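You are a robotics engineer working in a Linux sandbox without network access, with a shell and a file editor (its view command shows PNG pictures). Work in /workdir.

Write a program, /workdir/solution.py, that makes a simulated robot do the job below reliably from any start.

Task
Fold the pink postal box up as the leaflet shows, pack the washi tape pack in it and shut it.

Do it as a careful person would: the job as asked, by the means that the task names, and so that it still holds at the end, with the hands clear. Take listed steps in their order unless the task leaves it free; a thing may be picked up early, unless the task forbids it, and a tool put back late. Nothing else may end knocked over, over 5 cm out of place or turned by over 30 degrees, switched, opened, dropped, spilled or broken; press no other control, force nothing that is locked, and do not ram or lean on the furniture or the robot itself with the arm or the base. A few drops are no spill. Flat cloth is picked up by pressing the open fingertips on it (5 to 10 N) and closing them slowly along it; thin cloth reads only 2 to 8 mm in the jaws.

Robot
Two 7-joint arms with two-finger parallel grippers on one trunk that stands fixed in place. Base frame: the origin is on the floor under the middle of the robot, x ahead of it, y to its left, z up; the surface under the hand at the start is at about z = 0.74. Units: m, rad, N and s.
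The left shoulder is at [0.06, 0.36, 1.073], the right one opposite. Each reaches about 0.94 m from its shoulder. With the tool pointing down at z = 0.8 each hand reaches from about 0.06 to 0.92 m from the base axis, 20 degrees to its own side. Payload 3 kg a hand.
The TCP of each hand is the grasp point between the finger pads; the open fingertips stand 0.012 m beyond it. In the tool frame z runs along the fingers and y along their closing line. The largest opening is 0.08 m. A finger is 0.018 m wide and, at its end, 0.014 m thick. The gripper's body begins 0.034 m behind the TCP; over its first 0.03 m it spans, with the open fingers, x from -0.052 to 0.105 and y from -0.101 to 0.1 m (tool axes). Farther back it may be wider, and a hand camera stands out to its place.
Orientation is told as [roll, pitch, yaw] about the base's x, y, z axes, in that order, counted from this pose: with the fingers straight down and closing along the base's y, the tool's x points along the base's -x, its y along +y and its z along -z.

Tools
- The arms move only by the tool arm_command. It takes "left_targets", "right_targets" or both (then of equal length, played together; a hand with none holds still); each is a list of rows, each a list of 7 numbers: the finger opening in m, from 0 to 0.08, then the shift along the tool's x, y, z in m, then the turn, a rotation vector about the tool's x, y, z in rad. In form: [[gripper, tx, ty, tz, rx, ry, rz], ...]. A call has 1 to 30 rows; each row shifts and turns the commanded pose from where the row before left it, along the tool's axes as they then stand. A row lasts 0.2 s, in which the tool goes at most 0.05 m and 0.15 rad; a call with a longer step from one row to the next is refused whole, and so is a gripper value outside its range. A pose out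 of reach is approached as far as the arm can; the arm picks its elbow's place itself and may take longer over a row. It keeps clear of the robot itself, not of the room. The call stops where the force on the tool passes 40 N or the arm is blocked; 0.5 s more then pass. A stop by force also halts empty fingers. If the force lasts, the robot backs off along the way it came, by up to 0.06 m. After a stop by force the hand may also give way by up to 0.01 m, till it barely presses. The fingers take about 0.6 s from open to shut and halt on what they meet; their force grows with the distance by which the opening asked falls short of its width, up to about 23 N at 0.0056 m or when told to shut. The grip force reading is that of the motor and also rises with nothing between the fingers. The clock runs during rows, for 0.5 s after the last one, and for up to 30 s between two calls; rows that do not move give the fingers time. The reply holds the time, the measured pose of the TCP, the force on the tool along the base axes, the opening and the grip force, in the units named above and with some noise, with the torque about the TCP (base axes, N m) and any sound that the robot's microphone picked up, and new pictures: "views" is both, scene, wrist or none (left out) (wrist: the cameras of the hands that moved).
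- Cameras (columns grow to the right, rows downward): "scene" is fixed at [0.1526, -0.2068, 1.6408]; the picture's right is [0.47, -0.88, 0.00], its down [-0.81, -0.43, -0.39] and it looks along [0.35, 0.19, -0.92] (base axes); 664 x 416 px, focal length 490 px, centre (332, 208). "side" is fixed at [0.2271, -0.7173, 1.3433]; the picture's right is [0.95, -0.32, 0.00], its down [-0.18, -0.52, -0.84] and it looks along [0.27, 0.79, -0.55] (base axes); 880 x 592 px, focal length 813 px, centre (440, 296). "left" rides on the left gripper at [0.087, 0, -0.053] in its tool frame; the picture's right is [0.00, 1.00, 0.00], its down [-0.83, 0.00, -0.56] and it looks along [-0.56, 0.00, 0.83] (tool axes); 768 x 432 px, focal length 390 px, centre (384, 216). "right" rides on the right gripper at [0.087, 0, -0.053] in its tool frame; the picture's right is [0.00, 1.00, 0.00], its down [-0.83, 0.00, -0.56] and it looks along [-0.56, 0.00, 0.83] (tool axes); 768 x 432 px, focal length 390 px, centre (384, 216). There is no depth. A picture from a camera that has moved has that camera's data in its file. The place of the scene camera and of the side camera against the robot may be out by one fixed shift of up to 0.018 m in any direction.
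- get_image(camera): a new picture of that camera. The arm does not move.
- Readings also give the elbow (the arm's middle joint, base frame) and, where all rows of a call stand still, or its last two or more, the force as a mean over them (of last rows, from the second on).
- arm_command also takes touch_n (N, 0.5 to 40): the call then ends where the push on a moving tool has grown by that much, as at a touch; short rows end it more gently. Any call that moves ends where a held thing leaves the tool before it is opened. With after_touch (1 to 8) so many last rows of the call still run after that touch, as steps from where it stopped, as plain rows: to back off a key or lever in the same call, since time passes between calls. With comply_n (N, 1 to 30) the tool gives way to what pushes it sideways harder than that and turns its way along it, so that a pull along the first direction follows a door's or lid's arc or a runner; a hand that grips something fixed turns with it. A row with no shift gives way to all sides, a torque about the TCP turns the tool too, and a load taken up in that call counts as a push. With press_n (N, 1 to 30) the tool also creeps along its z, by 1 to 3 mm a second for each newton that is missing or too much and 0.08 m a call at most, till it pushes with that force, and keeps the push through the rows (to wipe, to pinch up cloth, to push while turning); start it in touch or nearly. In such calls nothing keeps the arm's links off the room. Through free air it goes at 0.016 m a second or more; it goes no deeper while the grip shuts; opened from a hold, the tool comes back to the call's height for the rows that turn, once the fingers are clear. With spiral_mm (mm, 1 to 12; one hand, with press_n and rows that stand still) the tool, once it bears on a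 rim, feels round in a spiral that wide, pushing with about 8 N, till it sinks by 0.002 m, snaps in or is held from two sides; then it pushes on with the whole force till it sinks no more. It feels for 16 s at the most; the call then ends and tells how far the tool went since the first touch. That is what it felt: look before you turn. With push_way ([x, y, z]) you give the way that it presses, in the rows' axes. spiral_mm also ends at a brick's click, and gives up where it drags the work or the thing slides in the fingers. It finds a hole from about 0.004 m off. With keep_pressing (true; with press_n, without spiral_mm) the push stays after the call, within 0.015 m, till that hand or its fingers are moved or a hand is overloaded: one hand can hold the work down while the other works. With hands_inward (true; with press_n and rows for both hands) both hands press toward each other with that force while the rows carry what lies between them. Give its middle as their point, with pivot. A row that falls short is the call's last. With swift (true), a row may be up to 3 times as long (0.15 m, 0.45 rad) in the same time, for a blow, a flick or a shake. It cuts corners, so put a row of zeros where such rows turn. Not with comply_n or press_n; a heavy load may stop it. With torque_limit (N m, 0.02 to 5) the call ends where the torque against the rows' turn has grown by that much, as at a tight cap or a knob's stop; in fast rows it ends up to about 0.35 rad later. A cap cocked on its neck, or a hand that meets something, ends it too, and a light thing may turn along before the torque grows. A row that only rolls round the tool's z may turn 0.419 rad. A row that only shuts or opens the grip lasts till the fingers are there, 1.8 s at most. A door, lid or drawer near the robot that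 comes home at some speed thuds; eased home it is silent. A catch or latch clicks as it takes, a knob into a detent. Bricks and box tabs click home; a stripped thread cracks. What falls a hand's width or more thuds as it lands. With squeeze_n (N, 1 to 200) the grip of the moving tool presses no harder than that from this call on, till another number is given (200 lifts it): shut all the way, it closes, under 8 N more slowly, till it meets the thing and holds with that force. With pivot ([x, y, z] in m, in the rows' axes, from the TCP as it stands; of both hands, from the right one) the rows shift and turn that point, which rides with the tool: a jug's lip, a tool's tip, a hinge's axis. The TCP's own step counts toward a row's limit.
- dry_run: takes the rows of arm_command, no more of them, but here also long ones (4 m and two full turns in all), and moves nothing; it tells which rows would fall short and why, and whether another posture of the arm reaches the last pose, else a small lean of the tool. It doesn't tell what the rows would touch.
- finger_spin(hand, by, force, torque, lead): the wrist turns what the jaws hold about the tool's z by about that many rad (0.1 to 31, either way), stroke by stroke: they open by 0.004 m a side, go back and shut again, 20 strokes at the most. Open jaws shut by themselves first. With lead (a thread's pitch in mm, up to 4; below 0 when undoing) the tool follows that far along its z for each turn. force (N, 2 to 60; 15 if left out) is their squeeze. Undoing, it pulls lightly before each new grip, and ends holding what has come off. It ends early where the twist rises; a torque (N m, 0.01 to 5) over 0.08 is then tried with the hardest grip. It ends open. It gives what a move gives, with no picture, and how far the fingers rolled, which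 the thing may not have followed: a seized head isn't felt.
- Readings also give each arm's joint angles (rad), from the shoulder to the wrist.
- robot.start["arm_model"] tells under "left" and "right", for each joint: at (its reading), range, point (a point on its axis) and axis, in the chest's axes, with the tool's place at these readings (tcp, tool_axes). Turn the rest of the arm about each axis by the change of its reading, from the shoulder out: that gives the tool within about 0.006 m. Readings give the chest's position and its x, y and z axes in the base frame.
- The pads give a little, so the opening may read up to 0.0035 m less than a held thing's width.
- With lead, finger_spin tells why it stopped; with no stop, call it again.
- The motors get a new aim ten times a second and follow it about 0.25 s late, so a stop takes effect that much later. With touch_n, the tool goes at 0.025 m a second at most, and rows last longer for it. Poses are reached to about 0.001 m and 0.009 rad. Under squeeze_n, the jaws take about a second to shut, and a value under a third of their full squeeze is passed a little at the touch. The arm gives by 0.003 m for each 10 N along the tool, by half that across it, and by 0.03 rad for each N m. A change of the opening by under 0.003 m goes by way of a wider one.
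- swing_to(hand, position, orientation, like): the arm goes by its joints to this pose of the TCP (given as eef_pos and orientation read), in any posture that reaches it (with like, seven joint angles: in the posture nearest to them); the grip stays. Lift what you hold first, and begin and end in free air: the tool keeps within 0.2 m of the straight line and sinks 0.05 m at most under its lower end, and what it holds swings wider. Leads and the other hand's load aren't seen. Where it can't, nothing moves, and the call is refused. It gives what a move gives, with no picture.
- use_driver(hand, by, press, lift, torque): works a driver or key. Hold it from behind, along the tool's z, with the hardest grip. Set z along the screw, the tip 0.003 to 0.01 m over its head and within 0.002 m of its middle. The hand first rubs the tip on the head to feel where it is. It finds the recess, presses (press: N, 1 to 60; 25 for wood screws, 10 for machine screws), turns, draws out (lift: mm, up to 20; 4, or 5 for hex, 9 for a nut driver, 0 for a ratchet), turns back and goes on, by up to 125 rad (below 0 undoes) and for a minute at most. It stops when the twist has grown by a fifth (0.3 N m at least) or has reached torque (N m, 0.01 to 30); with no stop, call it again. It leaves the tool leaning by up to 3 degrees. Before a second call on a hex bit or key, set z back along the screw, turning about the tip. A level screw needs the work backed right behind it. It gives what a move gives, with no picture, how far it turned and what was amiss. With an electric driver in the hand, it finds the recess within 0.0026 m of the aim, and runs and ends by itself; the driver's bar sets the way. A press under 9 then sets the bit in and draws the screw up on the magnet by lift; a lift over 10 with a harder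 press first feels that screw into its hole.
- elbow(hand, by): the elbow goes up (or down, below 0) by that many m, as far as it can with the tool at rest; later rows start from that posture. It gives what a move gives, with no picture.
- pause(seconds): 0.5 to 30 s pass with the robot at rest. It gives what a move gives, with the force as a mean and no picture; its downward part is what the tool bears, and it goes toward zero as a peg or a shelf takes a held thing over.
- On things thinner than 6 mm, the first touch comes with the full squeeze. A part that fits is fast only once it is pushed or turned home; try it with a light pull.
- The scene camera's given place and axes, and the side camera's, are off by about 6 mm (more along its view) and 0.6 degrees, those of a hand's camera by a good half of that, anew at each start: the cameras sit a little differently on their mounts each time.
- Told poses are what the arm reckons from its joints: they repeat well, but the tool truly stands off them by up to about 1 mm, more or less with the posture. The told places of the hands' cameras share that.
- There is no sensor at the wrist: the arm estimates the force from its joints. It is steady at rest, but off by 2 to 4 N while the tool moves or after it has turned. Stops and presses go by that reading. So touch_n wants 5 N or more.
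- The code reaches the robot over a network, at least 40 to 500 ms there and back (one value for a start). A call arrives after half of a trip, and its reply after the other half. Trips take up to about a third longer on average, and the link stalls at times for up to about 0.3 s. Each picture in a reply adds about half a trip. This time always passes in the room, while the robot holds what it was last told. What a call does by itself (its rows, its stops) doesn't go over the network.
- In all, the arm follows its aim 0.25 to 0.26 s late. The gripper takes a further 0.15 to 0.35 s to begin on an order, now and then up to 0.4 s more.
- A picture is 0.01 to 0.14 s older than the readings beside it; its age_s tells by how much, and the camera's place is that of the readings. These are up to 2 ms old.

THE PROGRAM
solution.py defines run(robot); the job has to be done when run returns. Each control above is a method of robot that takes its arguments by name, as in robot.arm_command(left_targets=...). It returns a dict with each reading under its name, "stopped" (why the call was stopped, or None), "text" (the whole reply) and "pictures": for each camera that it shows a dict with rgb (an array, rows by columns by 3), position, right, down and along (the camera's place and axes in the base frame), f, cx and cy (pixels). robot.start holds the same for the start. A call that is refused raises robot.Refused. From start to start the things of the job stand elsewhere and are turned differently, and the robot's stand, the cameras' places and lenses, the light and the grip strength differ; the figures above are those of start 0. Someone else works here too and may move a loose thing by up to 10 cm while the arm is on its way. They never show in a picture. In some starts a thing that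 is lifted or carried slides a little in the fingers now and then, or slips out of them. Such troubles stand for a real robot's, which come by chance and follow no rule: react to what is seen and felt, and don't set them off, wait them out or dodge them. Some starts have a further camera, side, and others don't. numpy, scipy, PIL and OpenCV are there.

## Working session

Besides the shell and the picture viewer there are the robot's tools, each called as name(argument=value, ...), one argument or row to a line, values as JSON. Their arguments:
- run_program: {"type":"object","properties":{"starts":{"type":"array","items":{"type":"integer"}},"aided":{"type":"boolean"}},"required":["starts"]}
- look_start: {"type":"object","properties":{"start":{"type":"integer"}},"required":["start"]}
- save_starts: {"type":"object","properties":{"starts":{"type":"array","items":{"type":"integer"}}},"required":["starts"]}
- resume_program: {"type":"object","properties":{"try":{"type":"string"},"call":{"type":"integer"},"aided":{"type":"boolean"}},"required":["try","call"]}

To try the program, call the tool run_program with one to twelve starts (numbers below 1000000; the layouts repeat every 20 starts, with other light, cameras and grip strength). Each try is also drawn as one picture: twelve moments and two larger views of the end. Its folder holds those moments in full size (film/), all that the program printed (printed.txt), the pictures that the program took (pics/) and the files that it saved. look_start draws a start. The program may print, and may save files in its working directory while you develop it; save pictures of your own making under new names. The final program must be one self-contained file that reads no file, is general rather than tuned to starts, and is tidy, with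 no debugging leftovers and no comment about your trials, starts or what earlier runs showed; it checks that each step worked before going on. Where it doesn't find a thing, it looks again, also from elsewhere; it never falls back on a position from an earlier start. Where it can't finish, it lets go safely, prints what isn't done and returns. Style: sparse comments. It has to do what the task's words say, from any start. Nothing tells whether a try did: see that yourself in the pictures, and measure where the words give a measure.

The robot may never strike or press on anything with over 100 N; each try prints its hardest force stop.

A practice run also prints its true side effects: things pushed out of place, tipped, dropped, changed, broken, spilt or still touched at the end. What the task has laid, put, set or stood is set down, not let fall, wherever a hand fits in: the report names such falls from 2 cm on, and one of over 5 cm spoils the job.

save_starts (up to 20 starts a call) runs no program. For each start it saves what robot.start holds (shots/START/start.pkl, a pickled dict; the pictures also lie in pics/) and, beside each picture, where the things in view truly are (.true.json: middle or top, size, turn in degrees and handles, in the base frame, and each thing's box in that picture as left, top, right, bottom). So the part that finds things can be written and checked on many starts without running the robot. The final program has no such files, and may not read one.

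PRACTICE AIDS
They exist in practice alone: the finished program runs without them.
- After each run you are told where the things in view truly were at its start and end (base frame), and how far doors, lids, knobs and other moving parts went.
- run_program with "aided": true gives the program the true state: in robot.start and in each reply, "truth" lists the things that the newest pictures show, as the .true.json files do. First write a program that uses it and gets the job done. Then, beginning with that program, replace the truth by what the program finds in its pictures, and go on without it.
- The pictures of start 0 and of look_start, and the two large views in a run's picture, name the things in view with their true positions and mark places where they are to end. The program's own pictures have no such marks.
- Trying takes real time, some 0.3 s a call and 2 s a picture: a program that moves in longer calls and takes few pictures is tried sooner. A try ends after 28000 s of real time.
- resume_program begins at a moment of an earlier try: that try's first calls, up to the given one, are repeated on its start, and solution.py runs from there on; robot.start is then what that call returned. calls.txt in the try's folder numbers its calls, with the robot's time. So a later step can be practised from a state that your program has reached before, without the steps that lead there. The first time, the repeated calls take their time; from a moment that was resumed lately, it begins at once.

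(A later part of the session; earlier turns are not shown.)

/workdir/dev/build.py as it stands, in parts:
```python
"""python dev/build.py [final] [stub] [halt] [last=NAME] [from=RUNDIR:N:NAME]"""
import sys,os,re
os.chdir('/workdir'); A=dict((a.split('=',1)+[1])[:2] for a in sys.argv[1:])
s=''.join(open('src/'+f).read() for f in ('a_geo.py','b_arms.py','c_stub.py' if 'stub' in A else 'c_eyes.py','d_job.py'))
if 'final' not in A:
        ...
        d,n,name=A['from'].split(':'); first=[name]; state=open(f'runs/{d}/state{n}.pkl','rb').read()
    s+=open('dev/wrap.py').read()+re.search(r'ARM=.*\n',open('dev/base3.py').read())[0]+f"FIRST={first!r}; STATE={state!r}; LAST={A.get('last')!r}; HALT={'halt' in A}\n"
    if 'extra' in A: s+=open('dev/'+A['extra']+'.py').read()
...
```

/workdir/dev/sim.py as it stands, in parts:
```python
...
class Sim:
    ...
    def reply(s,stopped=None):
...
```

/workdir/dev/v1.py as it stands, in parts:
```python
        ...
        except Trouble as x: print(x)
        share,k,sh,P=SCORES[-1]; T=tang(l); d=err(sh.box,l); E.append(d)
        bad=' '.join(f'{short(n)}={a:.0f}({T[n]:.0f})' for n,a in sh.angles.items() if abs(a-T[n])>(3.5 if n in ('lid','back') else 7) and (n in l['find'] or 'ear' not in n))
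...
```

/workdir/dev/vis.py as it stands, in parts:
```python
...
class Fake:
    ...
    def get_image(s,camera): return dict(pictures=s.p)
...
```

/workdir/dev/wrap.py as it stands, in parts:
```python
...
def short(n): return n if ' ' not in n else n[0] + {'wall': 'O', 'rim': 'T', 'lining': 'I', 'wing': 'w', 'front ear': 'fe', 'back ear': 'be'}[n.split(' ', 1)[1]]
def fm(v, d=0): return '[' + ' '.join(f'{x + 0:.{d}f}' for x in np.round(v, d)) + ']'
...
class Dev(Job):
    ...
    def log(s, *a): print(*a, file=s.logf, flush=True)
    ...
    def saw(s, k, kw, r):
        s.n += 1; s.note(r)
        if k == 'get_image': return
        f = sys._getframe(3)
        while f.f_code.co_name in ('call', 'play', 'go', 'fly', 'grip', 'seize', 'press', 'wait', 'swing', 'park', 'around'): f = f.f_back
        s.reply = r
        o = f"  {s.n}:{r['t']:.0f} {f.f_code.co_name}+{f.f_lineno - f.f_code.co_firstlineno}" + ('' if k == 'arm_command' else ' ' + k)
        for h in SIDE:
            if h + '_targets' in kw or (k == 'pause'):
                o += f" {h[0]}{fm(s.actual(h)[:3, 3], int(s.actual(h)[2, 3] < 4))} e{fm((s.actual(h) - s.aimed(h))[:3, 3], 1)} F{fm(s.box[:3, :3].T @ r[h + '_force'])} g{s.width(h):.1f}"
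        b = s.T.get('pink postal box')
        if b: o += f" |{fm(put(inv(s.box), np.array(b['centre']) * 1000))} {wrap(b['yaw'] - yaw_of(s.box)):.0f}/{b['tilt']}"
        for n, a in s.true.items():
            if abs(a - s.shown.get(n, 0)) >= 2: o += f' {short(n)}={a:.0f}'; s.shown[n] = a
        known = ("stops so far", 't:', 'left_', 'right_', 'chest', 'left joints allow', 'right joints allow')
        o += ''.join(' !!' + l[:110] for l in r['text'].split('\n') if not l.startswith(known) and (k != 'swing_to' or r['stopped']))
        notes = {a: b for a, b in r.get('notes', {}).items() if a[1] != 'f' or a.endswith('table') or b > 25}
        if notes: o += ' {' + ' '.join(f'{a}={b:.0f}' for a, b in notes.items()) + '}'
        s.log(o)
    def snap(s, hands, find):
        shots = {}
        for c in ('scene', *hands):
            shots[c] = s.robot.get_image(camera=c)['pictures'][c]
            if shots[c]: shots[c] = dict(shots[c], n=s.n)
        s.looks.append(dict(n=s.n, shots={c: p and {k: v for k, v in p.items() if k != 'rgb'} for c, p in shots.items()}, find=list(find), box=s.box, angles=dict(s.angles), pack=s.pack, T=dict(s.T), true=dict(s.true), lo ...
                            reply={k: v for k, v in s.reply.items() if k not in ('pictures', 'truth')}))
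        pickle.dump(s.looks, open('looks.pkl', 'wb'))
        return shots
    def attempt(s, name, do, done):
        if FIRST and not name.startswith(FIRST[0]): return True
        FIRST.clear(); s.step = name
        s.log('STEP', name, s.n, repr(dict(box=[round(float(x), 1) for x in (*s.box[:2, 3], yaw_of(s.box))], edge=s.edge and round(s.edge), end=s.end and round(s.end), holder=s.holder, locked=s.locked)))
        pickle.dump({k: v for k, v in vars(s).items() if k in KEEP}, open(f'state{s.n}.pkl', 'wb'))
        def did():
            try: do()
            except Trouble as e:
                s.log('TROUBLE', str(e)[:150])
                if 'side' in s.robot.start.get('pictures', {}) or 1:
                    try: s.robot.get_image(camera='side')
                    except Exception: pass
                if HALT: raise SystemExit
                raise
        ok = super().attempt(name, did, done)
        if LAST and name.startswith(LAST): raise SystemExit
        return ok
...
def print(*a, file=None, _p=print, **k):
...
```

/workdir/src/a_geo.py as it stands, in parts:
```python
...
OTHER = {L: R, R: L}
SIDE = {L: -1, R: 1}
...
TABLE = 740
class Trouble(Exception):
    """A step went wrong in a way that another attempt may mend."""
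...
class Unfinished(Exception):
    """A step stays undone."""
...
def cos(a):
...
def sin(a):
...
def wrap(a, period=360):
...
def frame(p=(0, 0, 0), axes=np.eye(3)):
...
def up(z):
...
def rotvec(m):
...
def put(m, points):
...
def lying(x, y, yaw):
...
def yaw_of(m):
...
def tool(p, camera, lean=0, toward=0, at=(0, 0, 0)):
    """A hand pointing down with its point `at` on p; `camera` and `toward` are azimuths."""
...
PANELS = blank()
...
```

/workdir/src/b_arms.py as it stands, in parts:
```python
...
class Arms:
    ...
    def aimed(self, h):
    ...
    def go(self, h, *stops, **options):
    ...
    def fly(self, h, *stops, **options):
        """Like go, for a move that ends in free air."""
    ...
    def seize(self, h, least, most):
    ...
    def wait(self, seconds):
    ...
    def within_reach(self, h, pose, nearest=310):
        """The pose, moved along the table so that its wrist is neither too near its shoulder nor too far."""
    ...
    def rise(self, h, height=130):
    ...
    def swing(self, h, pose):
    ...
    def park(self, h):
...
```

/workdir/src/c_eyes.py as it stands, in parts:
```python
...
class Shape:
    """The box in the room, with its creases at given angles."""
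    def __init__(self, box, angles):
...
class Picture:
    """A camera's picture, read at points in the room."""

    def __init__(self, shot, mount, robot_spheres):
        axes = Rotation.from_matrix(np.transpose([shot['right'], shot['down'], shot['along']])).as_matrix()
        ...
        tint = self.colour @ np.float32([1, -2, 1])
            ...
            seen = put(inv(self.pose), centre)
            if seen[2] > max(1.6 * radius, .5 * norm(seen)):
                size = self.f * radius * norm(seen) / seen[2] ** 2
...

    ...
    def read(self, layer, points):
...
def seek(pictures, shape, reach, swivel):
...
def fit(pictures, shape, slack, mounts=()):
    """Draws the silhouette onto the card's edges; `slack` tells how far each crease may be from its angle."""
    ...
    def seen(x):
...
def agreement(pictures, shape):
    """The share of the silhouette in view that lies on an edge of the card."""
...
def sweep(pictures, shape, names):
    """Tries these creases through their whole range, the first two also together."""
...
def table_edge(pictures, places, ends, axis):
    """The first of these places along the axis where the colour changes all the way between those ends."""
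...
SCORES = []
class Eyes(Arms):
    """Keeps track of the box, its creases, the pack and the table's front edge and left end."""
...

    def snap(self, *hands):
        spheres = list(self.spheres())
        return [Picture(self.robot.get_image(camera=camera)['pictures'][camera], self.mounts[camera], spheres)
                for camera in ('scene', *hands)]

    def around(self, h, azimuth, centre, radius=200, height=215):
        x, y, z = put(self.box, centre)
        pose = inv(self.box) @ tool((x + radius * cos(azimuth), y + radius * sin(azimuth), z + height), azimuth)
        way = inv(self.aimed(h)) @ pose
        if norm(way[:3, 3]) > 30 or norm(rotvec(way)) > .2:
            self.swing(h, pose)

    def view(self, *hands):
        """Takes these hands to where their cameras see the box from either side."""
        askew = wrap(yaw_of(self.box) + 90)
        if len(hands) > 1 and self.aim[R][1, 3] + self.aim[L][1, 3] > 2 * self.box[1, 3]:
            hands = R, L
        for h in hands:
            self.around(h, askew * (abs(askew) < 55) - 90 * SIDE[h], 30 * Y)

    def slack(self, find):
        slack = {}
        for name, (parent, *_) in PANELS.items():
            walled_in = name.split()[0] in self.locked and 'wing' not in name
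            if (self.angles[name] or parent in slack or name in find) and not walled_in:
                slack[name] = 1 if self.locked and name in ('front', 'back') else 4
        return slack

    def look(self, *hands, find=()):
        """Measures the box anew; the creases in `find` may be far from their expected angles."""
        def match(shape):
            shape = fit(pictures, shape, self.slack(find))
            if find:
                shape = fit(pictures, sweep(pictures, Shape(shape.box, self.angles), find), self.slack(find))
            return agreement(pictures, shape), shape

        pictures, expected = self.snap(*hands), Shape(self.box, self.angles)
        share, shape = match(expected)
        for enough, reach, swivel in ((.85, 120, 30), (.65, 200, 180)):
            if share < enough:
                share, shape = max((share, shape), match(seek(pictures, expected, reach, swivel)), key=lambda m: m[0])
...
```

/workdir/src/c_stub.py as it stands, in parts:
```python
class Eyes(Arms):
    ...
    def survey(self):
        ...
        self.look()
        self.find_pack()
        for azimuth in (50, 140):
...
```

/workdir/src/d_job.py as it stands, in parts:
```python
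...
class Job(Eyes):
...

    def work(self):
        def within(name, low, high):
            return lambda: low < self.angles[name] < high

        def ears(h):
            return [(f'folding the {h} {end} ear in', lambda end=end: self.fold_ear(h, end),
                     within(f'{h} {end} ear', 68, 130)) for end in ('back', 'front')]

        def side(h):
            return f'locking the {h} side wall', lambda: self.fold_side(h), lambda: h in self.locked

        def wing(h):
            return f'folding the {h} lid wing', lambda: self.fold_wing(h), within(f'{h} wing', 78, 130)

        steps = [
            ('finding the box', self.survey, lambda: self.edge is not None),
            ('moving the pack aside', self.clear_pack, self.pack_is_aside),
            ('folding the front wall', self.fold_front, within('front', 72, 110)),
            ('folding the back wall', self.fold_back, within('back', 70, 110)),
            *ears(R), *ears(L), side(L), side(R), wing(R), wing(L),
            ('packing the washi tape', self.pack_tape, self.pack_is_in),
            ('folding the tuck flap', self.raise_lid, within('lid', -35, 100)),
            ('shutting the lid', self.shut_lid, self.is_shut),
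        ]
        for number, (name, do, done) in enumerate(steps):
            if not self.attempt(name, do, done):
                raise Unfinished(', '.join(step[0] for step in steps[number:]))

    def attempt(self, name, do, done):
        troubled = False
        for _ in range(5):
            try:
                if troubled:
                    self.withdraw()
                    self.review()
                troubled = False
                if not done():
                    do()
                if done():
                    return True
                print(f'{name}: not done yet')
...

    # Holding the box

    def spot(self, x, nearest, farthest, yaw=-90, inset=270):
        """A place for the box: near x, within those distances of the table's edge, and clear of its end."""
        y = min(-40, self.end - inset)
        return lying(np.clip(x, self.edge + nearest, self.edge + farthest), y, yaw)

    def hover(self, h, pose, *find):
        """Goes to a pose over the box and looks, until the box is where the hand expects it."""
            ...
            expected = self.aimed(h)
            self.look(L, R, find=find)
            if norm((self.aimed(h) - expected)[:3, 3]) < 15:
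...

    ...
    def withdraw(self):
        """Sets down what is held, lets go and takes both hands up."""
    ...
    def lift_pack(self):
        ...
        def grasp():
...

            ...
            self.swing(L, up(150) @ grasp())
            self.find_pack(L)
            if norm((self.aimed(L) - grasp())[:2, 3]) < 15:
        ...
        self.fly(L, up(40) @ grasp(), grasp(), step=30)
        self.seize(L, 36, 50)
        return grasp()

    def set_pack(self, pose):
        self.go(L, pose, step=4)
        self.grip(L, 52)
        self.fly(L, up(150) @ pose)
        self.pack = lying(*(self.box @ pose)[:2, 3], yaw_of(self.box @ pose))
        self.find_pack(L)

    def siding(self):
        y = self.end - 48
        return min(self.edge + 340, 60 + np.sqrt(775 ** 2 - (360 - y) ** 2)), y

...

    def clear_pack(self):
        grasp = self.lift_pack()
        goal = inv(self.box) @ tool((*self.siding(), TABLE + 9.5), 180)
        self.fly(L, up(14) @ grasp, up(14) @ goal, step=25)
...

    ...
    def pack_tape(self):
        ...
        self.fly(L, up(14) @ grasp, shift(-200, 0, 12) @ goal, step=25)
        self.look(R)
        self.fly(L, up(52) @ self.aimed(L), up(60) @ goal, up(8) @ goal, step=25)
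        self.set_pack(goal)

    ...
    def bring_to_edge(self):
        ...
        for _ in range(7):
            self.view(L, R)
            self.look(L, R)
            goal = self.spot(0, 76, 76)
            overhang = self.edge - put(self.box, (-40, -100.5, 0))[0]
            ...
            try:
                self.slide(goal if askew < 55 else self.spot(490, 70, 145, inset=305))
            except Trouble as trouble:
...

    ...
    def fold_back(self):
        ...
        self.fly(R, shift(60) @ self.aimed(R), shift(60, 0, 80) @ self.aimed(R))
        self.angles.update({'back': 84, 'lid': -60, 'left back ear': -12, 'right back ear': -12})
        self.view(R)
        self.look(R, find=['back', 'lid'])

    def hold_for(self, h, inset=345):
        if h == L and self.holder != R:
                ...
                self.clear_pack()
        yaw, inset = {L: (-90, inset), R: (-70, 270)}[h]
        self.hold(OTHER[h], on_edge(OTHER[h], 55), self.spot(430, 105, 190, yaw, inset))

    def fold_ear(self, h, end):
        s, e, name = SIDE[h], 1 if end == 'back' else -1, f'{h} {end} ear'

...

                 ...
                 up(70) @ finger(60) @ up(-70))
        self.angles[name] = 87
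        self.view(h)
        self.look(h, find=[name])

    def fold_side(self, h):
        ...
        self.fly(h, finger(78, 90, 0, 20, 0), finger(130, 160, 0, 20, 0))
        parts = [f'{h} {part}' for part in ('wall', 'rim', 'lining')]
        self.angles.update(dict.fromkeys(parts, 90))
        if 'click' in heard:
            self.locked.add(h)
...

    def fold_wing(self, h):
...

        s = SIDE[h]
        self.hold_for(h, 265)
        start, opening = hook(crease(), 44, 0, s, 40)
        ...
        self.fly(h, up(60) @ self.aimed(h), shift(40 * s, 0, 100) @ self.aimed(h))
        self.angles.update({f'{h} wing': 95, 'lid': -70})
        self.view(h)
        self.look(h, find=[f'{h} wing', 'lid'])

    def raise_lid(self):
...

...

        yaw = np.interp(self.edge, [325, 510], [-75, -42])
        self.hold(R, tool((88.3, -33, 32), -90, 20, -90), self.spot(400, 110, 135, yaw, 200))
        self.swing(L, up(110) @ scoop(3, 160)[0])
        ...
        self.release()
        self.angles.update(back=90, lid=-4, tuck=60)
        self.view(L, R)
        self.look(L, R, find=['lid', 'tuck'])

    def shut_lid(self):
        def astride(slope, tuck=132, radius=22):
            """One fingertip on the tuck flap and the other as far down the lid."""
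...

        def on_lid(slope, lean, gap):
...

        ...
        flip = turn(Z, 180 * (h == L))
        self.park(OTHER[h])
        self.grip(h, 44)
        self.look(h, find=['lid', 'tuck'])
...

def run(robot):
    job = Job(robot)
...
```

```bash
cd /workdir && sleep 45; cat /tmp/bash_jobs.1000/1713f879b94a/stdout; sed -i "s/share,k,sh,P=SCORES\[-1\];/share,k,sh,P=SCORES.pop();/" dev/v1.py
timeout 400 python dev/v1.py 074_start8,071_start3,071_start17,062_start14,065_start0,065_start5
```

```text
071_start11
  148  the back wall [-2.2 1.1 0.1] 0.94  0.1s 
  163  the back wall [-2.0 1.9 -0.2] 0.95  1.1s 
  169 ht back ear in [-1.8 2.2 -0.2] 0.98  0.1s 
  208 ft back ear in [-0.7 2.1 0.4] 0.94  0.1s 
  216 ft back ear in [-0.9 2.4 0.0] 0.97  0.4s 
  218 t front ear in [-0.8 2.4 0.0] 0.97  0.1s 
  246 left side wall [-1.3 0.0 -0.1] 0.90  0.1s lid=-57(-61)
  302  left lid wing [-0.3 3.4 0.9] 0.93  0.1s 
  308  left lid wing [-1.2 2.3 -0.5] 0.90  0.1s 
  321  left lid wing [-1.5 2.1 -0.5] 0.94  1.4s 
  335 the washi tape [-1.4 1.1 -0.4] 0.85  0.3s 
  346  the tuck flap [-1.3 0.8 -1.0] 0.84  0.5s 
  426 utting the lid [0.5 8.8 -0.6] 0.97  0.1s 
  430 utting the lid [0.8 9.0 -0.5] 0.93  1.4s lid=90(85)
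  443 utting the lid [0.3 8.7 -0.5] 0.96  0.2s lid=90(86)
 mean [-0.8 1.8 -0.2] sd [0.7 1.9 0.3]
074_start8
  170 ft back ear in [0.2 -0.1 0.7] 0.85  0.3s 
  178 ft back ear in [-1.0 -0.8 0.1] 0.85  0.9s 
  180 t front ear in [-1.1 -0.7 0.1] 0.85  0.3s 
  188 t front ear in [-0.9 -0.6 0.1] 0.83  0.9s 
  190 left side wall [-1.4 -0.7 0.1] 0.84  0.3s 
  208 left side wall [-0.1 -1.9 0.1] 0.86  0.1s back=80(84) lid=-57(-62)
the box isn't seen as expected
  339  the tuck flap [-0.4 -1.4 -0.1] 0.58  4.0s back=83(88) lid=-69(-3) tuck=0(56)
  343 utting the lid [-0.4 -1.2 0.0] 0.91  1.5s back=83(88) lid=8(-3) tuck=4(56)
 mean [-0.5 -0.6 0.2] sd [0.6 0.5 0.3]
071_start3
  259 ht back ear in [-1.5 2.2 -0.3] 0.94  0.1s 
  267 ht back ear in [-1.4 2.7 -0.6] 0.96  0.5s 
  269 t front ear in [-1.4 2.8 -0.6] 0.96  0.1s 
  277 t front ear in [-0.4 2.2 -0.3] 0.96  0.4s 
  300 ft back ear in [0.0 2.3 0.3] 0.96  0.4s 
  343 ight side wall [-1.6 2.2 -0.3] 0.96  0.1s 
  386  left lid wing [-0.5 2.2 -0.1] 0.97  0.2s 
  392  left lid wing [0.0 2.0 0.8] 0.96  0.1s 
  405  left lid wing [-0.2 2.1 -0.1] 0.95  1.6s 
  474 utting the lid [-0.3 1.3 -0.2] 0.99  0.6s lid=94(90)
 mean [-0.3 1.1 0.1] sd [0.9 1.0 0.4]
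071_start17
  240 left side wall [-0.3 -0.8 0.7] 0.79  0.3s 
  339  the tuck flap [1.7 0.6 0.0] 0.83  0.5s rw=86(95)
  383 utting the lid [-0.7 0.3 0.3] 1.00  0.6s lid=94(89)
 mean [-0.2 0.3 0.4] sd [0.6 0.7 0.3]
062_start14
  65 the front wall [0.0 -0.2 0.5] 0.80  0.2s 
  184 left side wall [-0.2 -1.3 -0.5] 0.85  0.1s back=80(84) lid=-57(-62)
  268 the washi tape [1.6 0.7 0.0] 0.82  0.3s 
 mean [0.5 -0.2 0.3] sd [0.6 0.8 0.4]
065_start0
  122 ht back ear in [-0.4 1.0 -0.3] 0.98  0.4s rbe=93(85)
  186 left side wall [-1.0 -0.4 -0.1] 0.95  0.1s back=80(84) lid=-56(-60)
  334 utting the lid [-1.1 2.3 0.0] 0.93  0.6s lid=96(55)
  338 utting the lid [-1.1 1.1 0.2] 0.98  1.4s tuck=17(91)
  357 utting the lid [-1.1 1.8 0.5] 0.90  0.6s tuck=98(-9)
  361 utting the lid [-1.1 0.7 0.4] 0.98  1.5s tuck=11(-9)
  380 utting the lid [0.1 0.8 0.1] 0.95  0.6s tuck=96(-9)
  403 utting the lid [-0.6 2.6 0.7] 0.87  0.7s lid=75(60) tuck=95(-9)
  407 utting the lid [-0.7 2.7 1.1] 0.96  1.6s 
  426 utting the lid [-0.7 2.5 0.0] 0.85  1.5s lid=79(61) tuck=95(-9)
 mean [-0.3 0.9 0.1] sd [0.6 0.7 0.3]
065_start5
  215 left side wall [-0.1 -0.2 0.0] 0.87  0.1s back=80(84) lid=-59(-64)
  340  the tuck flap [0.8 0.2 0.0] 0.98  2.5s tuck=105(36)
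  344 utting the lid [1.1 0.6 0.4] 0.96  1.7s tuck=105(36)
  363 utting the lid [0.2 -0.2 -0.3] 0.90  1.7s tuck=94(-2)
  386 utting the lid [0.2 0.7 0.2] 0.95  0.7s lid=88(49) tuck=95(-0)
  409 utting the lid [0.2 0.3 0.6] 0.91  0.7s lid=90(49) tuck=95(1)
  413 utting the lid [0.4 -0.1 0.3] 0.91  1.9s tuck=103(1)
  432 utting the lid [1.0 0.9 -0.5] 0.82  1.8s lid=53(49) tuck=95(0)
  436 utting the lid [0.9 0.6 -0.6] 0.82  3.6s tuck=95(0)
  455 utting the lid [1.0 0.9 -0.2] 0.87  0.7s lid=60(49) tuck=91(-1)
 mean [0.2 0.5 0.0] sd [0.5 0.5 0.3]
```

View /workdir/pics/m1.png

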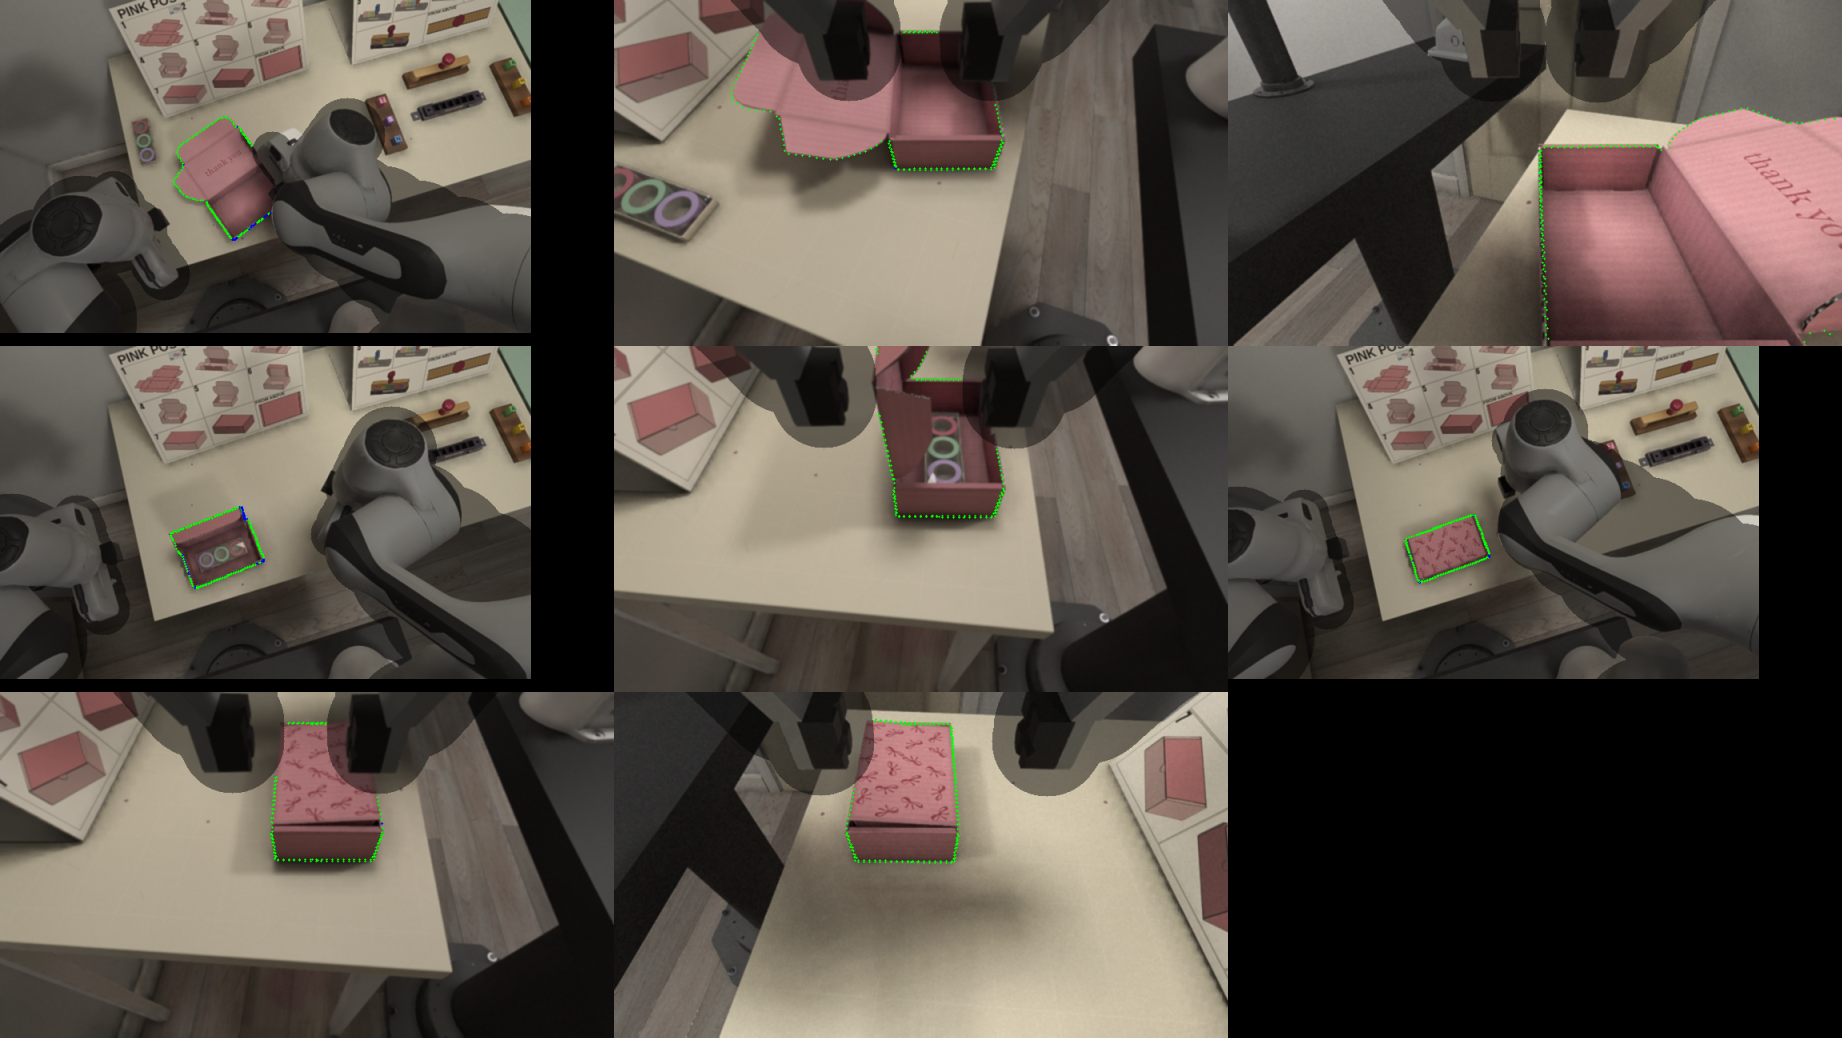

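```bash
cd /workdir && cp -r src /tmp/src_bak1 && python - <<'E'
s=open('src/c_eyes.py').read()
def rep(a,b):
    global s
    assert a in s,a; s=s.replace(a,b)
rep("def __init__(self, shot, mount, robot_spheres):","def __init__(self, shot, mount, robot_spheres, subject):")
rep('''            if seen[2] > max(1.6 * radius, .5 * norm(seen)):''','''            if seen[2] > max(1.6 * radius, .5 * norm(seen)) and norm(seen) < norm(subject - self.pose[:3, 3]) + 110:''')
s=s[:s.index('    def snap(self')]+'''    def snap(self, *hands):
        spheres = list(self.spheres())
        return [Picture(self.robot.get_image(camera=camera)['pictures'][camera], self.mounts[camera], spheres,
                        self.box[:3, 3]) for camera in ('scene', *hands)]

    def around(self, h, azimuth, centre, radius, height, lean=0):
        x, y, z = put(self.box, centre)
        spot = x + radius * cos(azimuth), y + radius * sin(azimuth), z + height
        pose = self.within_reach(h, inv(self.box) @ tool(spot, azimuth, lean, azimuth))
        way = inv(self.aimed(h)) @ pose
        if norm(way[:3, 3]) > 30 or norm(rotvec(way)) > .2:
            self.swing(h, pose)

    def view(self, *hands, aside=0, low=False):
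        """Takes these hands to where their cameras see the box from either side."""
        askew = wrap(yaw_of(self.box) + 90)
        if len(hands) > 1 and self.aim[R][1, 3] + self.aim[L][1, 3] > 2 * self.box[1, 3]:
            hands = R, L
        for h in hands:
            azimuth = askew * (abs(askew) < 55) - (90 + aside) * SIDE[h]
            if low:
                self.around(h, azimuth, 20 * Y, 190, np.clip(self.aimed(h)[2, 3], 125, 260), 42)
                self.fly(h, (up(125 - self.aimed(h)[2, 3]) @ self.aimed(h), 80))
            else:
                self.around(h, azimuth, 30 * Y, 185, 235 + abs(aside), 10)

    def slack(self, find):
        slack = {}
        for name, (parent, *_) in PANELS.items():
            walled_in = name.split()[0] in self.locked and 'wing' not in name
            if (self.angles[name] or parent in slack or name in find) and not walled_in:
                slack[name] = 1 if self.locked and name in ('front', 'back') else 4
        return slack

    def look(self, *hands, **aims):
        """Measures the box anew. The creases in `aims` have been worked on and may be anywhere."""
        def match(start):
            shape = fit(pictures, start, slack)
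            if loose := [name for name in aims if slack.get(name, 0) > 1]:
                shape = fit(pictures, sweep(pictures, Shape(shape.box, start.angles), loose), slack)
            return agreement(pictures, shape), shape

        pictures, slack = self.snap(*hands), self.slack(aims)
        best = match(Shape(self.box, self.angles | aims))
        for enough, angles, reach, swivel in ((.85, self.angles | aims, 120, 30), (.7, self.angles, 200, 180)):
            if best[0] < enough:
                best = max(best, match(seek(pictures, Shape(self.box, angles), reach, swivel)), key=lambda m: m[0])
        SCORES.append((*best, pictures))
        if best[0] < .62:
            raise Trouble("the box isn't seen as expected")
        self.box, self.angles = best[1].box, best[1].angles

    def find_pack(self):
        """Looks for the pack, if need be with the left hand elsewhere."""
        for move in (lambda h: None, self.view, self.park):
            move(L)
            if (pack := spot_pack(self.snap(L), lying(self.edge + 250, self.end - 290, 0), 320)) is not None:
                self.pack = pack
                return
        raise Trouble("the pack isn't seen")

    def survey(self):
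        """Finds the flat blank, calibrates the cameras on it, and finds the table's edges and the pack."""
        for mount in self.mounts.values():
            mount[:] = 0
        self.box = lying(520, -80, -90)
        pictures = self.snap(L, R)
        for h in SIDE:
            self.park(h)
        scene, close = self.snap(), []
        self.box = seek(pictures + scene, Shape(self.box, self.angles), 300, 180).box
        for azimuth in (50, 140):
            for h in SIDE:
                self.around(h, -azimuth * SIDE[h], 60 * Y, 190, 235)
            pictures = self.snap(L, R)
            scene, close = scene + pictures[:1], close + pictures[1:]
        shape = seek(close, Shape(self.box, self.angles), 50, 10)
        self.mounts['scene'][:3] = (shape.box - seek(scene, shape, 50, 0).box)[:3, 3] @ scene[0].told[:3, :3]
        spreads = {'scene': (12, .7), L: (3.5, .4), R: (3.5, .4)}
        shape = fit(scene + close, shape, {}, [(self.mounts[name], np.repeat(spreads[name], 3)) for name in spreads])
        SCORES.append((agreement(close, shape), shape, close))
        if min(agreement([picture], shape) for picture in close) < .6 or agreement(scene, shape) < .7:
            raise Trouble("the flat blank isn't seen")
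        self.box = shape.box
        x, y, _ = put(self.box, 70 * Y)
        pictures = scene + close
        self.edge = table_edge(pictures, x - np.arange(50, 400), [(0, y - 300, TABLE), (0, y + 150, TABLE)], X)
        self.end = table_edge(pictures, y + np.arange(90, 550), [(self.edge + d, 0, TABLE) for d in (10, 380)], Y)
        self.find_pack()


'''
open('src/c_eyes.py','w').write(s)

s=open('src/d_job.py').read()
a=s.index('    def work(self):'); b=s.index('    # Holding the box')
s=s[:a]+'''    def work(self):
        def fold(name, do, low, **aims):
            crease = next(iter(aims))
            return f'folding the {name}', do, lambda: low < self.angles[crease] < 125, aims

        def ear(h, end):
            return fold(f'{h} {end} ear in', lambda: self.fold_ear(h, end), 68, **{f'{h} {end} ear': 87})

        def side(h):
            aims = {f'{h} {part}': 90 for part in ('wall', 'rim', 'lining')} | {'back': 84}
            return f'locking the {h} side wall', lambda: self.fold_side(h), lambda: h in self.locked, aims

        def wing(h):
            return fold(f'{h} lid wing', lambda: self.fold_wing(h), 76, **{f'{h} wing': 95, 'lid': -70})

        steps = [
            ('finding the box and the pack', self.survey, lambda: self.pack is not None, {}),
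            ('moving the pack aside', self.clear_pack, self.pack_is_aside, {}),
            fold('front wall', self.fold_front, 72, front=88),
            fold('back wall', self.fold_back, 68, back=82, lid=-60),
            ear(R, 'back'), ear(R, 'front'), ear(L, 'back'), ear(L, 'front'), side(L), side(R), wing(R), wing(L),
            ('packing the washi tape', self.pack_tape, self.pack_is_in, {}),
            fold('tuck flap and the lid up', self.raise_lid, -35, lid=-4, tuck=60, back=89),
            ('shutting the lid', self.shut_lid, lambda: self.slope() > 177, {'lid': 90, 'tuck': 90, 'back': 90}),
        ]
        for number, step in enumerate(steps):
            if not self.attempt(*step):
                raise Unfinished(', '.join(name for name, *_ in steps[number:]))

    def attempt(self, name, do, done, aims):
        """Does a step and checks it; after trouble, lets go and looks before trying again."""
        troubles = 0
        for _ in range(10):
            try:
                if troubles:
                    self.withdraw()
                else:
                    do()
                if troubles or aims:
                    self.review(aims, aside=(0, 0, 30, -25)[troubles % 4])
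                if done():
                    return True
                print(f'{name}: not done yet')
                troubles = 0
            except Trouble as trouble:
                print(f'{name}: {trouble}')
                troubles += 1
        return False

    def review(self, aims, aside):
        hands = [h for h in SIDE if h != self.holder]
        self.view(*hands, aside=aside, low='tuck' in aims and not aside)
        if self.edge is not None:
            self.look(*hands, **aims)

    def slope(self):
        return self.angles['back'] + self.angles['lid']

'''+s[b:]
rep("def hover(self, h, pose, *find):","def hover(self, h, pose):")
rep("self.look(L, R, find=find)","self.look(L, R)")
rep("y = min(-40, self.end - inset)","y = min(-40, self.end - inset)")
rep("inset=270","inset=275"); rep("inset=305","inset=310"); rep("inset=345","inset=350"); rep("R: (-70, 270)","R: (-70, 275)"); rep("self.hold_for(h, 265)","self.hold_for(h, 270)"); rep("yaw, 200))","yaw, 205))"); rep("self.end - 48","self.end - 52")
s=s.replace("self.find_pack(L)","self.find_pack()")
rep('''        self.seize(L, 36, 50)
        return grasp()
''','''        self.seize(L, 36, 50)
        self.check_pack()
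        return grasp()

    def check_pack(self):
        middle = frame(put(self.box, self.aimed(L)[:3, 3] - 10 * Z))
        pack = spot_pack(self.snap(L), middle, 20)
        if pack is None or norm((pack - middle)[:3, 3]) > 13:
            raise Trouble("the pack isn't held by its middle")
''')
rep('''        self.pack = lying(*(self.box @ pose)[:2, 3], yaw_of(self.box @ pose))
''','')
rep('''        self.look(R)
        self.fly(L, up(52)''','''        self.look(R)
        self.check_pack()
        self.fly(L, up(52)''')
rep('''        self.view(L, R)
        self.look(L, R, find=['front'])
''','')
rep('''        self.angles.update({'back': 84, 'lid': -60, 'left back ear': -12, 'right back ear': -12})
        self.view(R)
        self.look(R, find=['back', 'lid'])
''','')
rep('''        self.angles[name] = 87
        self.view(h)
        self.look(h, find=[name])
''','')
rep("s, e, name = SIDE[h], 1 if end == 'back' else -1, f'{h} {end} ear'","s, e = SIDE[h], 1 if end == 'back' else -1")
rep('''        parts = [f'{h} {part}' for part in ('wall', 'rim', 'lining')]
        self.angles.update(dict.fromkeys(parts, 90))
''','')
rep('''        self.view(h)
        self.look(h, find=[] if h in self.locked else parts)
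''','')
rep('''        self.angles.update({f'{h} wing': 95, 'lid': -70})
        self.view(h)
        self.look(h, find=[f'{h} wing', 'lid'])
''','')
rep('''        self.angles.update(back=90, lid=-4, tuck=60)
        self.view(L, R)
        self.look(L, R, find=['lid', 'tuck'])
''','')
a=s.index("        self.park(OTHER[h])\n"); b=s.index("def run(robot)")
s=s[:a]+'''        slope, tuck = self.slope(), self.angles['tuck']
        if slope < 158:
            start = astride(slope, tuck - 25, 27)
            self.rise(h, 135)
            self.hover(h, up(110) @ start[0])
            self.fly(h, start)
            self.go(h, *[astride(slope + 4 * t, tuck + (132 - tuck) * t, 27 - 5 * t) for t in np.linspace(0, 1, 7)])
            # Held past square, the flap comes down behind the front wall, and its spring then keeps the lid shut.
            self.go(h, *[up(np.interp(angle, [92, 115, 135, 155], [0, 3, 3, 0])) @ astride(angle)[0]
                         for angle in (*np.linspace(slope + 8, 155, 10), 159, 163)])
            self.go(h, *[on_lid(*stop) for stop in ((163, 42, 22), (163, 35, 26), (164, 28, 31), (165, 21, 40),
                                                    (167, 13, 52), (170, 6, 56), (175, 3, 56), (180, 3, 56))])
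        else:
            self.hover(h, up(130) @ on_lid(slope, 3, 56)[0])
            self.fly(h, on_lid(slope - 8, 3, 56))
            self.go(h, on_lid(181, 3, 56), step=4)
        self.wait(5 if slope < 158 else 30)
        self.fly(h, up(10) @ self.aimed(h), up(130) @ self.aimed(h))


'''+s[b:]
open('src/d_job.py','w').write(s)

s=open('dev/wrap.py').read()
a=s.index("    def snap(s, hands, find):"); b=s.index("    def attempt")
s=s[:a]+'''    def snap(s, *hands):
        s.shots = {}
        out = super().snap(*hands)
        f = sys._getframe(1)
        s.looks.append(dict(n=s.n, shots=s.shots, by=f.f_code.co_name, aims=f.f_locals.get('aims'), box=s.box, angles=dict(s.angles), pack=s.pack, T=dict(s.T), true=dict(s.true), locked=set(s.locked), step=getattr(s, 'step', ''),
                            mounts={k: v.copy() for k, v in s.mounts.items()}, edge=s.edge, end=s.end, reply={k: v for k, v in s.reply.items() if k not in ('pictures', 'truth')}))
        pickle.dump(s.looks, open('looks.pkl', 'wb'))
        return out
    def report(s, box, angles):
        while SCORES:
            r = SCORES.pop(0)
            if not isinstance(r, tuple): s.log(f'  {s.n} PACK {r:.2f}'); continue
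            share, sh, _ = r; d = inv(box) @ sh.box
            o = f'  {s.n} LOOK {share:.2f} moved{fm([*d[:2, 3], yaw_of(d)], 1)}' + ''.join(f' {short(n)}={a:.0f}' for n, a in sh.angles.items() if abs(a - angles[n]) > 3)
            if b := s.T.get('pink postal box'):
                d = inv(lying(b['centre'][0] * 1000, b['centre'][1] * 1000, b['yaw'])) @ sh.box
                o += f' ERR{fm([*d[:2, 3], yaw_of(d)], 1)}' + ''.join(f' {short(n)}={sh.angles[n]:.0f}({a:.0f})' for n, a in s.true.items() if abs(a - sh.angles[n]) > (3 if n in ('lid', 'back') else 7))
            s.log(o)
    def look(s, *hands, **aims):
        old = s.box, s.angles
        try: super().look(*hands, **aims)
        finally: s.report(*old)
    def find_pack(s):
        try: super().find_pack()
        finally: s.report(s.box, s.angles)
'''+s[b:]
rep("        if k == 'get_image': return\n","""        if k == 'get_image':
            c = kw['camera']
            if c != 'side' and r['pictures'][c]: s.shots[c] = dict({a: b for a, b in r['pictures'][c].items() if a != 'rgb'}, n=s.n)
            return
""")
rep("def attempt(s, name, do, done):","def attempt(s, name, do, done, aims):")
rep("super().attempt(name, did, done)","super().attempt(name, did, done, aims)")
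open('dev/wrap.py','w').write(s)
open('src/c_stub.py','w').write('''class Eyes(Eyes):
    def snap(self, *hands):
        for c in ('scene', *hands): self.robot.get_image(camera=c)

    def look(self, *hands, **aims):
        self.snap(*hands)
        b = self.T['pink postal box']
        self.box = lying(b['centre'][0] * 1000, b['centre'][1] * 1000, b['yaw'])
        self.angles.update(self.true)

    def find_pack(self):
        self.snap(L)
        b = self.T['washi tape pack']
        self.pack = lying(b['centre'][0] * 1000, b['centre'][1] * 1000, b['yaw'])

    def survey(self):
        for h in SIDE:
            self.park(h)
        self.look()
        self.find_pack()
        for azimuth in (50, 140):
            for h in SIDE:
                self.around(h, -azimuth * SIDE[h], 60 * Y, 190, 235)
        x, y = np.array(self.T['letter rack']['centre'][:2]) * 1000
        self.edge, self.end = x - 200, y + 680


def spot_pack(pictures, pose, reach): return pose


''')
s=open('dev/build.py').read()
rep("'c_stub.py' if 'stub' in A else 'c_eyes.py','d_job.py'))","'c_eyes.py',*['c_stub.py']*('stub' in A),'d_job.py'))\nif 'final' in A: s=''.join(l for l in s.splitlines(True) if 'SCORES' not in l)")
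open('dev/build.py','w').write(s)
s=open('src/d_job.py').read()
rep('''    def clear_pack(self):
''','''    def clear_pack(self):
        self.park(R)
''')
open('src/d_job.py','w').write(s)
E
python dev/build.py && echo built
```

```text
built
```

run_program(
  starts=[22,27],
  aided=true,
)

```text
start 22: the program ran to its end; ended at 699 s after 346 calls; force stops 0; side effects: none; picture: runs/077_start22/film.png
truly, at the start (base frame, m): pink postal box middle [0.377, -0.158, 0.741], turned -78.0 degrees; washi tape pack middle [0.524, 0.111, 0.75], turned 158.0 degrees; pink postal box inside top [0.381, -0.157, 0.742], turned -78.0 degrees; pink postal box right wall top middle [0.407, -0.297, 0.741], turned to 0.0 degrees (shut 90.0, open 0.0); pink postal box right outer wall middle [0.401, -0.271, 0.741], turned to 0.0 degrees (shut 90.0, open 0.0); pink postal box right inner wall middle [0.412, -0.322, 0.741], turned to 0.0 degrees (shut 90.0, open 0.0); pink postal box right back ear middle [0.475, -0.252, 0.741], turned to 0.0 degrees (shut 90.0, open 0.0); pink postal box right front ear middle [0.326, -0.283, 0.741], turned to -0.0 degrees (shut 90.0, open 0.0); pink postal box right lid wing middle [0.551, -0.224, 0.741], turned to 0.0 degrees (shut 90.0, open 0.0); pink postal box back wall middle [0.453, -0.142, 0.741], turned to -0.0 degrees (shut 90.0, open 0.0); letter peg middle [0.425, -0.5, 0.767], turned -90.0 degrees; pink postal box front wall middle [0.302, -0.174, 0.741], turned to 0.0 degrees (shut 90.0, open 0.0); letter peg middle [0.48, -0.5, 0.767], turned -90.0 degrees; pink postal box lid middle [0.528, -0.127, 0.741], turned to -0.0 degrees (shut 90.0, open 0.0); letter peg middle [0.37, -0.5, 0.767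], turned -90.0 degrees; letter rack middle [0.425, -0.5, 0.75], turned -90.0 degrees
truly, at the end (base frame, m): pink postal box middle [0.359, -0.041, 0.741], turned -75.0 degrees; washi tape pack middle [0.359, -0.041, 0.752], turned 106.0 degrees; pink postal box inside top [0.363, -0.04, 0.742], turned -75.0 degrees; pink postal box left wall top middle [0.335, 0.045, 0.789], turned to 85.6 degrees (shut 90.0, open 0.0); pink postal box right wall top middle [0.383, -0.126, 0.789], turned to 89.9 degrees (shut 90.0, open 0.0); pink postal box left back ear middle [0.365, 0.053, 0.764], turned to 89.5 degrees (shut 90.0, open 0.0); pink postal box left outer wall middle [0.335, 0.047, 0.765], turned to 89.4 degrees (shut 90.0, open 0.0); pink postal box left lid wing middle [0.337, 0.038, 0.771], turned to 93.3 degrees (shut 90.0, open 0.0); pink postal box left inner wall middle [0.336, 0.042, 0.766], turned to 93.6 degrees (shut 90.0, open 0.0); pink postal box right outer wall middle [0.383, -0.128, 0.765], turned to 89.5 degrees (shut 90.0, open 0.0); pink postal box right back ear middle [0.412, -0.118, 0.764], turned to 89.5 degrees (shut 90.0, open 0.0); pink postal box right inner wall middle [0.382, -0.124, 0.765], turned to 90.3 degrees (shut 90.0, open 0.0); pink postal box right lid wing middle [0.38, -0.119, 0.771], turned to 94.9 degrees (shut 90.0, open 0.0); pink postal box right front ear middle [0.353, -0.134, 0.764], turned to 89.5 degrees (shut 90.0, open 0.0); pink postal box left front ear middle [0.306, 0.037, 0.764], turned to 89.5 degrees (shut 90.0, open 0.0); pink postal box back wall middle [0.411, -0.026, 0.765], turned to 89.6 degrees (shut 90.0, open 0.0)
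truly, parts that move: pink postal box right wall top turns from 90 (shut) to 0 (open) degrees: 0 at the start, 0 to 94.2 on the way, 89.9 at the end; pink postal box right outer wall turns from 90 (shut) to 0 (open) degrees: 0 at the start, 0 to 90.5 on the way, 89.5 at the end; pink postal box right inner wall turns from 90 (shut) to 0 (open) degrees: 0 at the start, 0 to 105.9 on the way, 90.3 at the end; pink postal box right back ear turns from 90 (shut) to 0 (open) degrees: 0 at the start, -30.7 to 148.2 on the way, 89.5 at the end; pink postal box right front ear turns from 90 (shut) to 0 (open) degrees: -0 at the start, -13.8 to 152 on the way, 89.5 at the end; pink postal box right lid wing turns from 90 (shut) to 0 (open) degrees: 0 at the start, -1.5 to 162.2 on the way, 94.9 at the end; pink postal box back wall turns from 90 (shut) to 0 (open) degrees: -0 at the start, -0.1 to 153.2 on the way, 89.6 at the end; pink postal box front wall turns from 90 (shut) to 0 (open) degrees: 0 at the start, 0 to 144.3 on the way, 89.6 at the end

start 27: the program ran to its end; ended at 774 s after 421 calls; force stops 2, the hardest at 40 N; side effects: none; picture: runs/077_start27/film.png
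truly, at the start (base frame, m): pink postal box middle [0.362, 0.055, 0.741], turned -87.0 degrees; washi tape pack middle [0.509, 0.138, 0.752], turned -86.0 degrees; pink postal box inside top [0.366, 0.055, 0.742], turned -87.0 degrees; leaflet middle [0.734, -0.065, 0.873], turned -90.0 degrees; pink postal box right lid wing middle [0.523, -0.037, 0.741], turned to 0.0 degrees (shut 90.0, open 0.0); pink postal box left lid wing middle [0.512, 0.163, 0.741], turned to -0.0 degrees (shut 90.0, open 0.0); pink postal box right back ear middle [0.443, -0.052, 0.741], turned to 0.0 degrees (shut 90.0, open 0.0); pink postal box left back ear middle [0.431, 0.17, 0.741], turned to 0.0 degrees (shut 90.0, open 0.0); pink postal box tuck flap middle [0.588, 0.067, 0.741], turned to 0.0 degrees (shut 90.0, open 0.0); pink postal box left inner wall middle [0.353, 0.222, 0.741], turned to -0.0 degrees (shut 90.0, open 0.0); pink postal box left wall top middle [0.354, 0.196, 0.741], turned to -0.0 degrees (shut 90.0, open 0.0); pink postal box lid middle [0.515, 0.063, 0.741], turned to 0.0 degrees (shut 90.0, open 0.0); pink postal box left outer wall middle [0.355, 0.17, 0.741], turned to 0.0 degrees (shut 90.0, open 0.0); pink postal box right inner wall middle [0.37, -0.112, 0.741], turned to -0.0 degrees (shut 90.0, open 0.0); pink postal box right wall top middle [0.369, -0.086, 0.741], turned to -0.0 degrees (shut 90.0, open 0.0); letter peg middle [0.48, -0.45, 0.767], turned -90.0 degrees
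truly, at the end (base frame, m): pink postal box inside top [0.362, -0.04, 0.742], turned -76.0 degrees; pink postal box left wall top middle [0.336, 0.045, 0.789], turned to 87.5 degrees (shut 90.0, open 0.0); pink postal box right wall top middle [0.38, -0.128, 0.789], turned to 88.8 degrees (shut 90.0, open 0.0); pink postal box left back ear middle [0.367, 0.052, 0.764], turned to 89.4 degrees (shut 90.0, open 0.0); pink postal box left outer wall middle [0.336, 0.047, 0.765], turned to 89.4 degrees (shut 90.0, open 0.0); pink postal box left lid wing middle [0.339, 0.038, 0.771], turned to 93.9 degrees (shut 90.0, open 0.0); pink postal box right outer wall middle [0.381, -0.13, 0.765], turned to 89.5 degrees (shut 90.0, open 0.0); pink postal box right lid wing middle [0.379, -0.12, 0.771], turned to 93.9 degrees (shut 90.0, open 0.0); pink postal box right inner wall middle [0.379, -0.125, 0.766], turned to 91.4 degrees (shut 90.0, open 0.0); pink postal box back wall middle [0.411, -0.028, 0.765], turned to 87.8 degrees (shut 90.0, open 0.0); pink postal box lid middle [0.361, -0.041, 0.789], turned to 92.4 degrees (shut 90.0, open 0.0); pink postal box tuck flap middle [0.309, -0.054, 0.768], turned to 86.7 degrees (shut 90.0, open 0.0); pink postal box front wall middle [0.306, -0.055, 0.765], turned to 89.6 degrees (shut 90.0, open 0.0); letter peg middle [0.425, -0.45, 0.767], turned -90.0 degrees; letter peg middle [0.48, -0.45, 0.767], turned -90.0 degrees; letter peg middle [0.37, -0.45, 0.767], turned -90.0 degrees
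truly, parts that move: pink postal box right lid wing turns from 90 (shut) to 0 (open) degrees: 0 at the start, -1 to 161.7 on the way, 93.9 at the end; pink postal box left lid wing turns from 90 (shut) to 0 (open) degrees: -0 at the start, -1.4 to 162 on the way, 93.9 at the end; pink postal box right back ear turns from 90 (shut) to 0 (open) degrees: 0 at the start, -35.7 to 150.4 on the way, 89.4 at the end; pink postal box left back ear turns from 90 (shut) to 0 (open) degrees: 0 at the start, -36.8 to 150.6 on the way, 89.4 at the end; pink postal box tuck flap turns from 90 (shut) to 0 (open) degrees: 0 at the start, 0 to 135 on the way, 86.7 at the end; pink postal box left inner wall turns from 90 (shut) to 0 (open) degrees: -0 at the start, -0 to 108.8 on the way, 91.7 at the end; pink postal box left wall top turns from 90 (shut) to 0 (open) degrees: -0 at the start, -0 to 89.2 on the way, 87.5 at the end; pink postal box lid turns from 90 (shut) to 0 (open) degrees: 0 at the start, -112.1 to 92.4 on the way, 92.4 at the end
```

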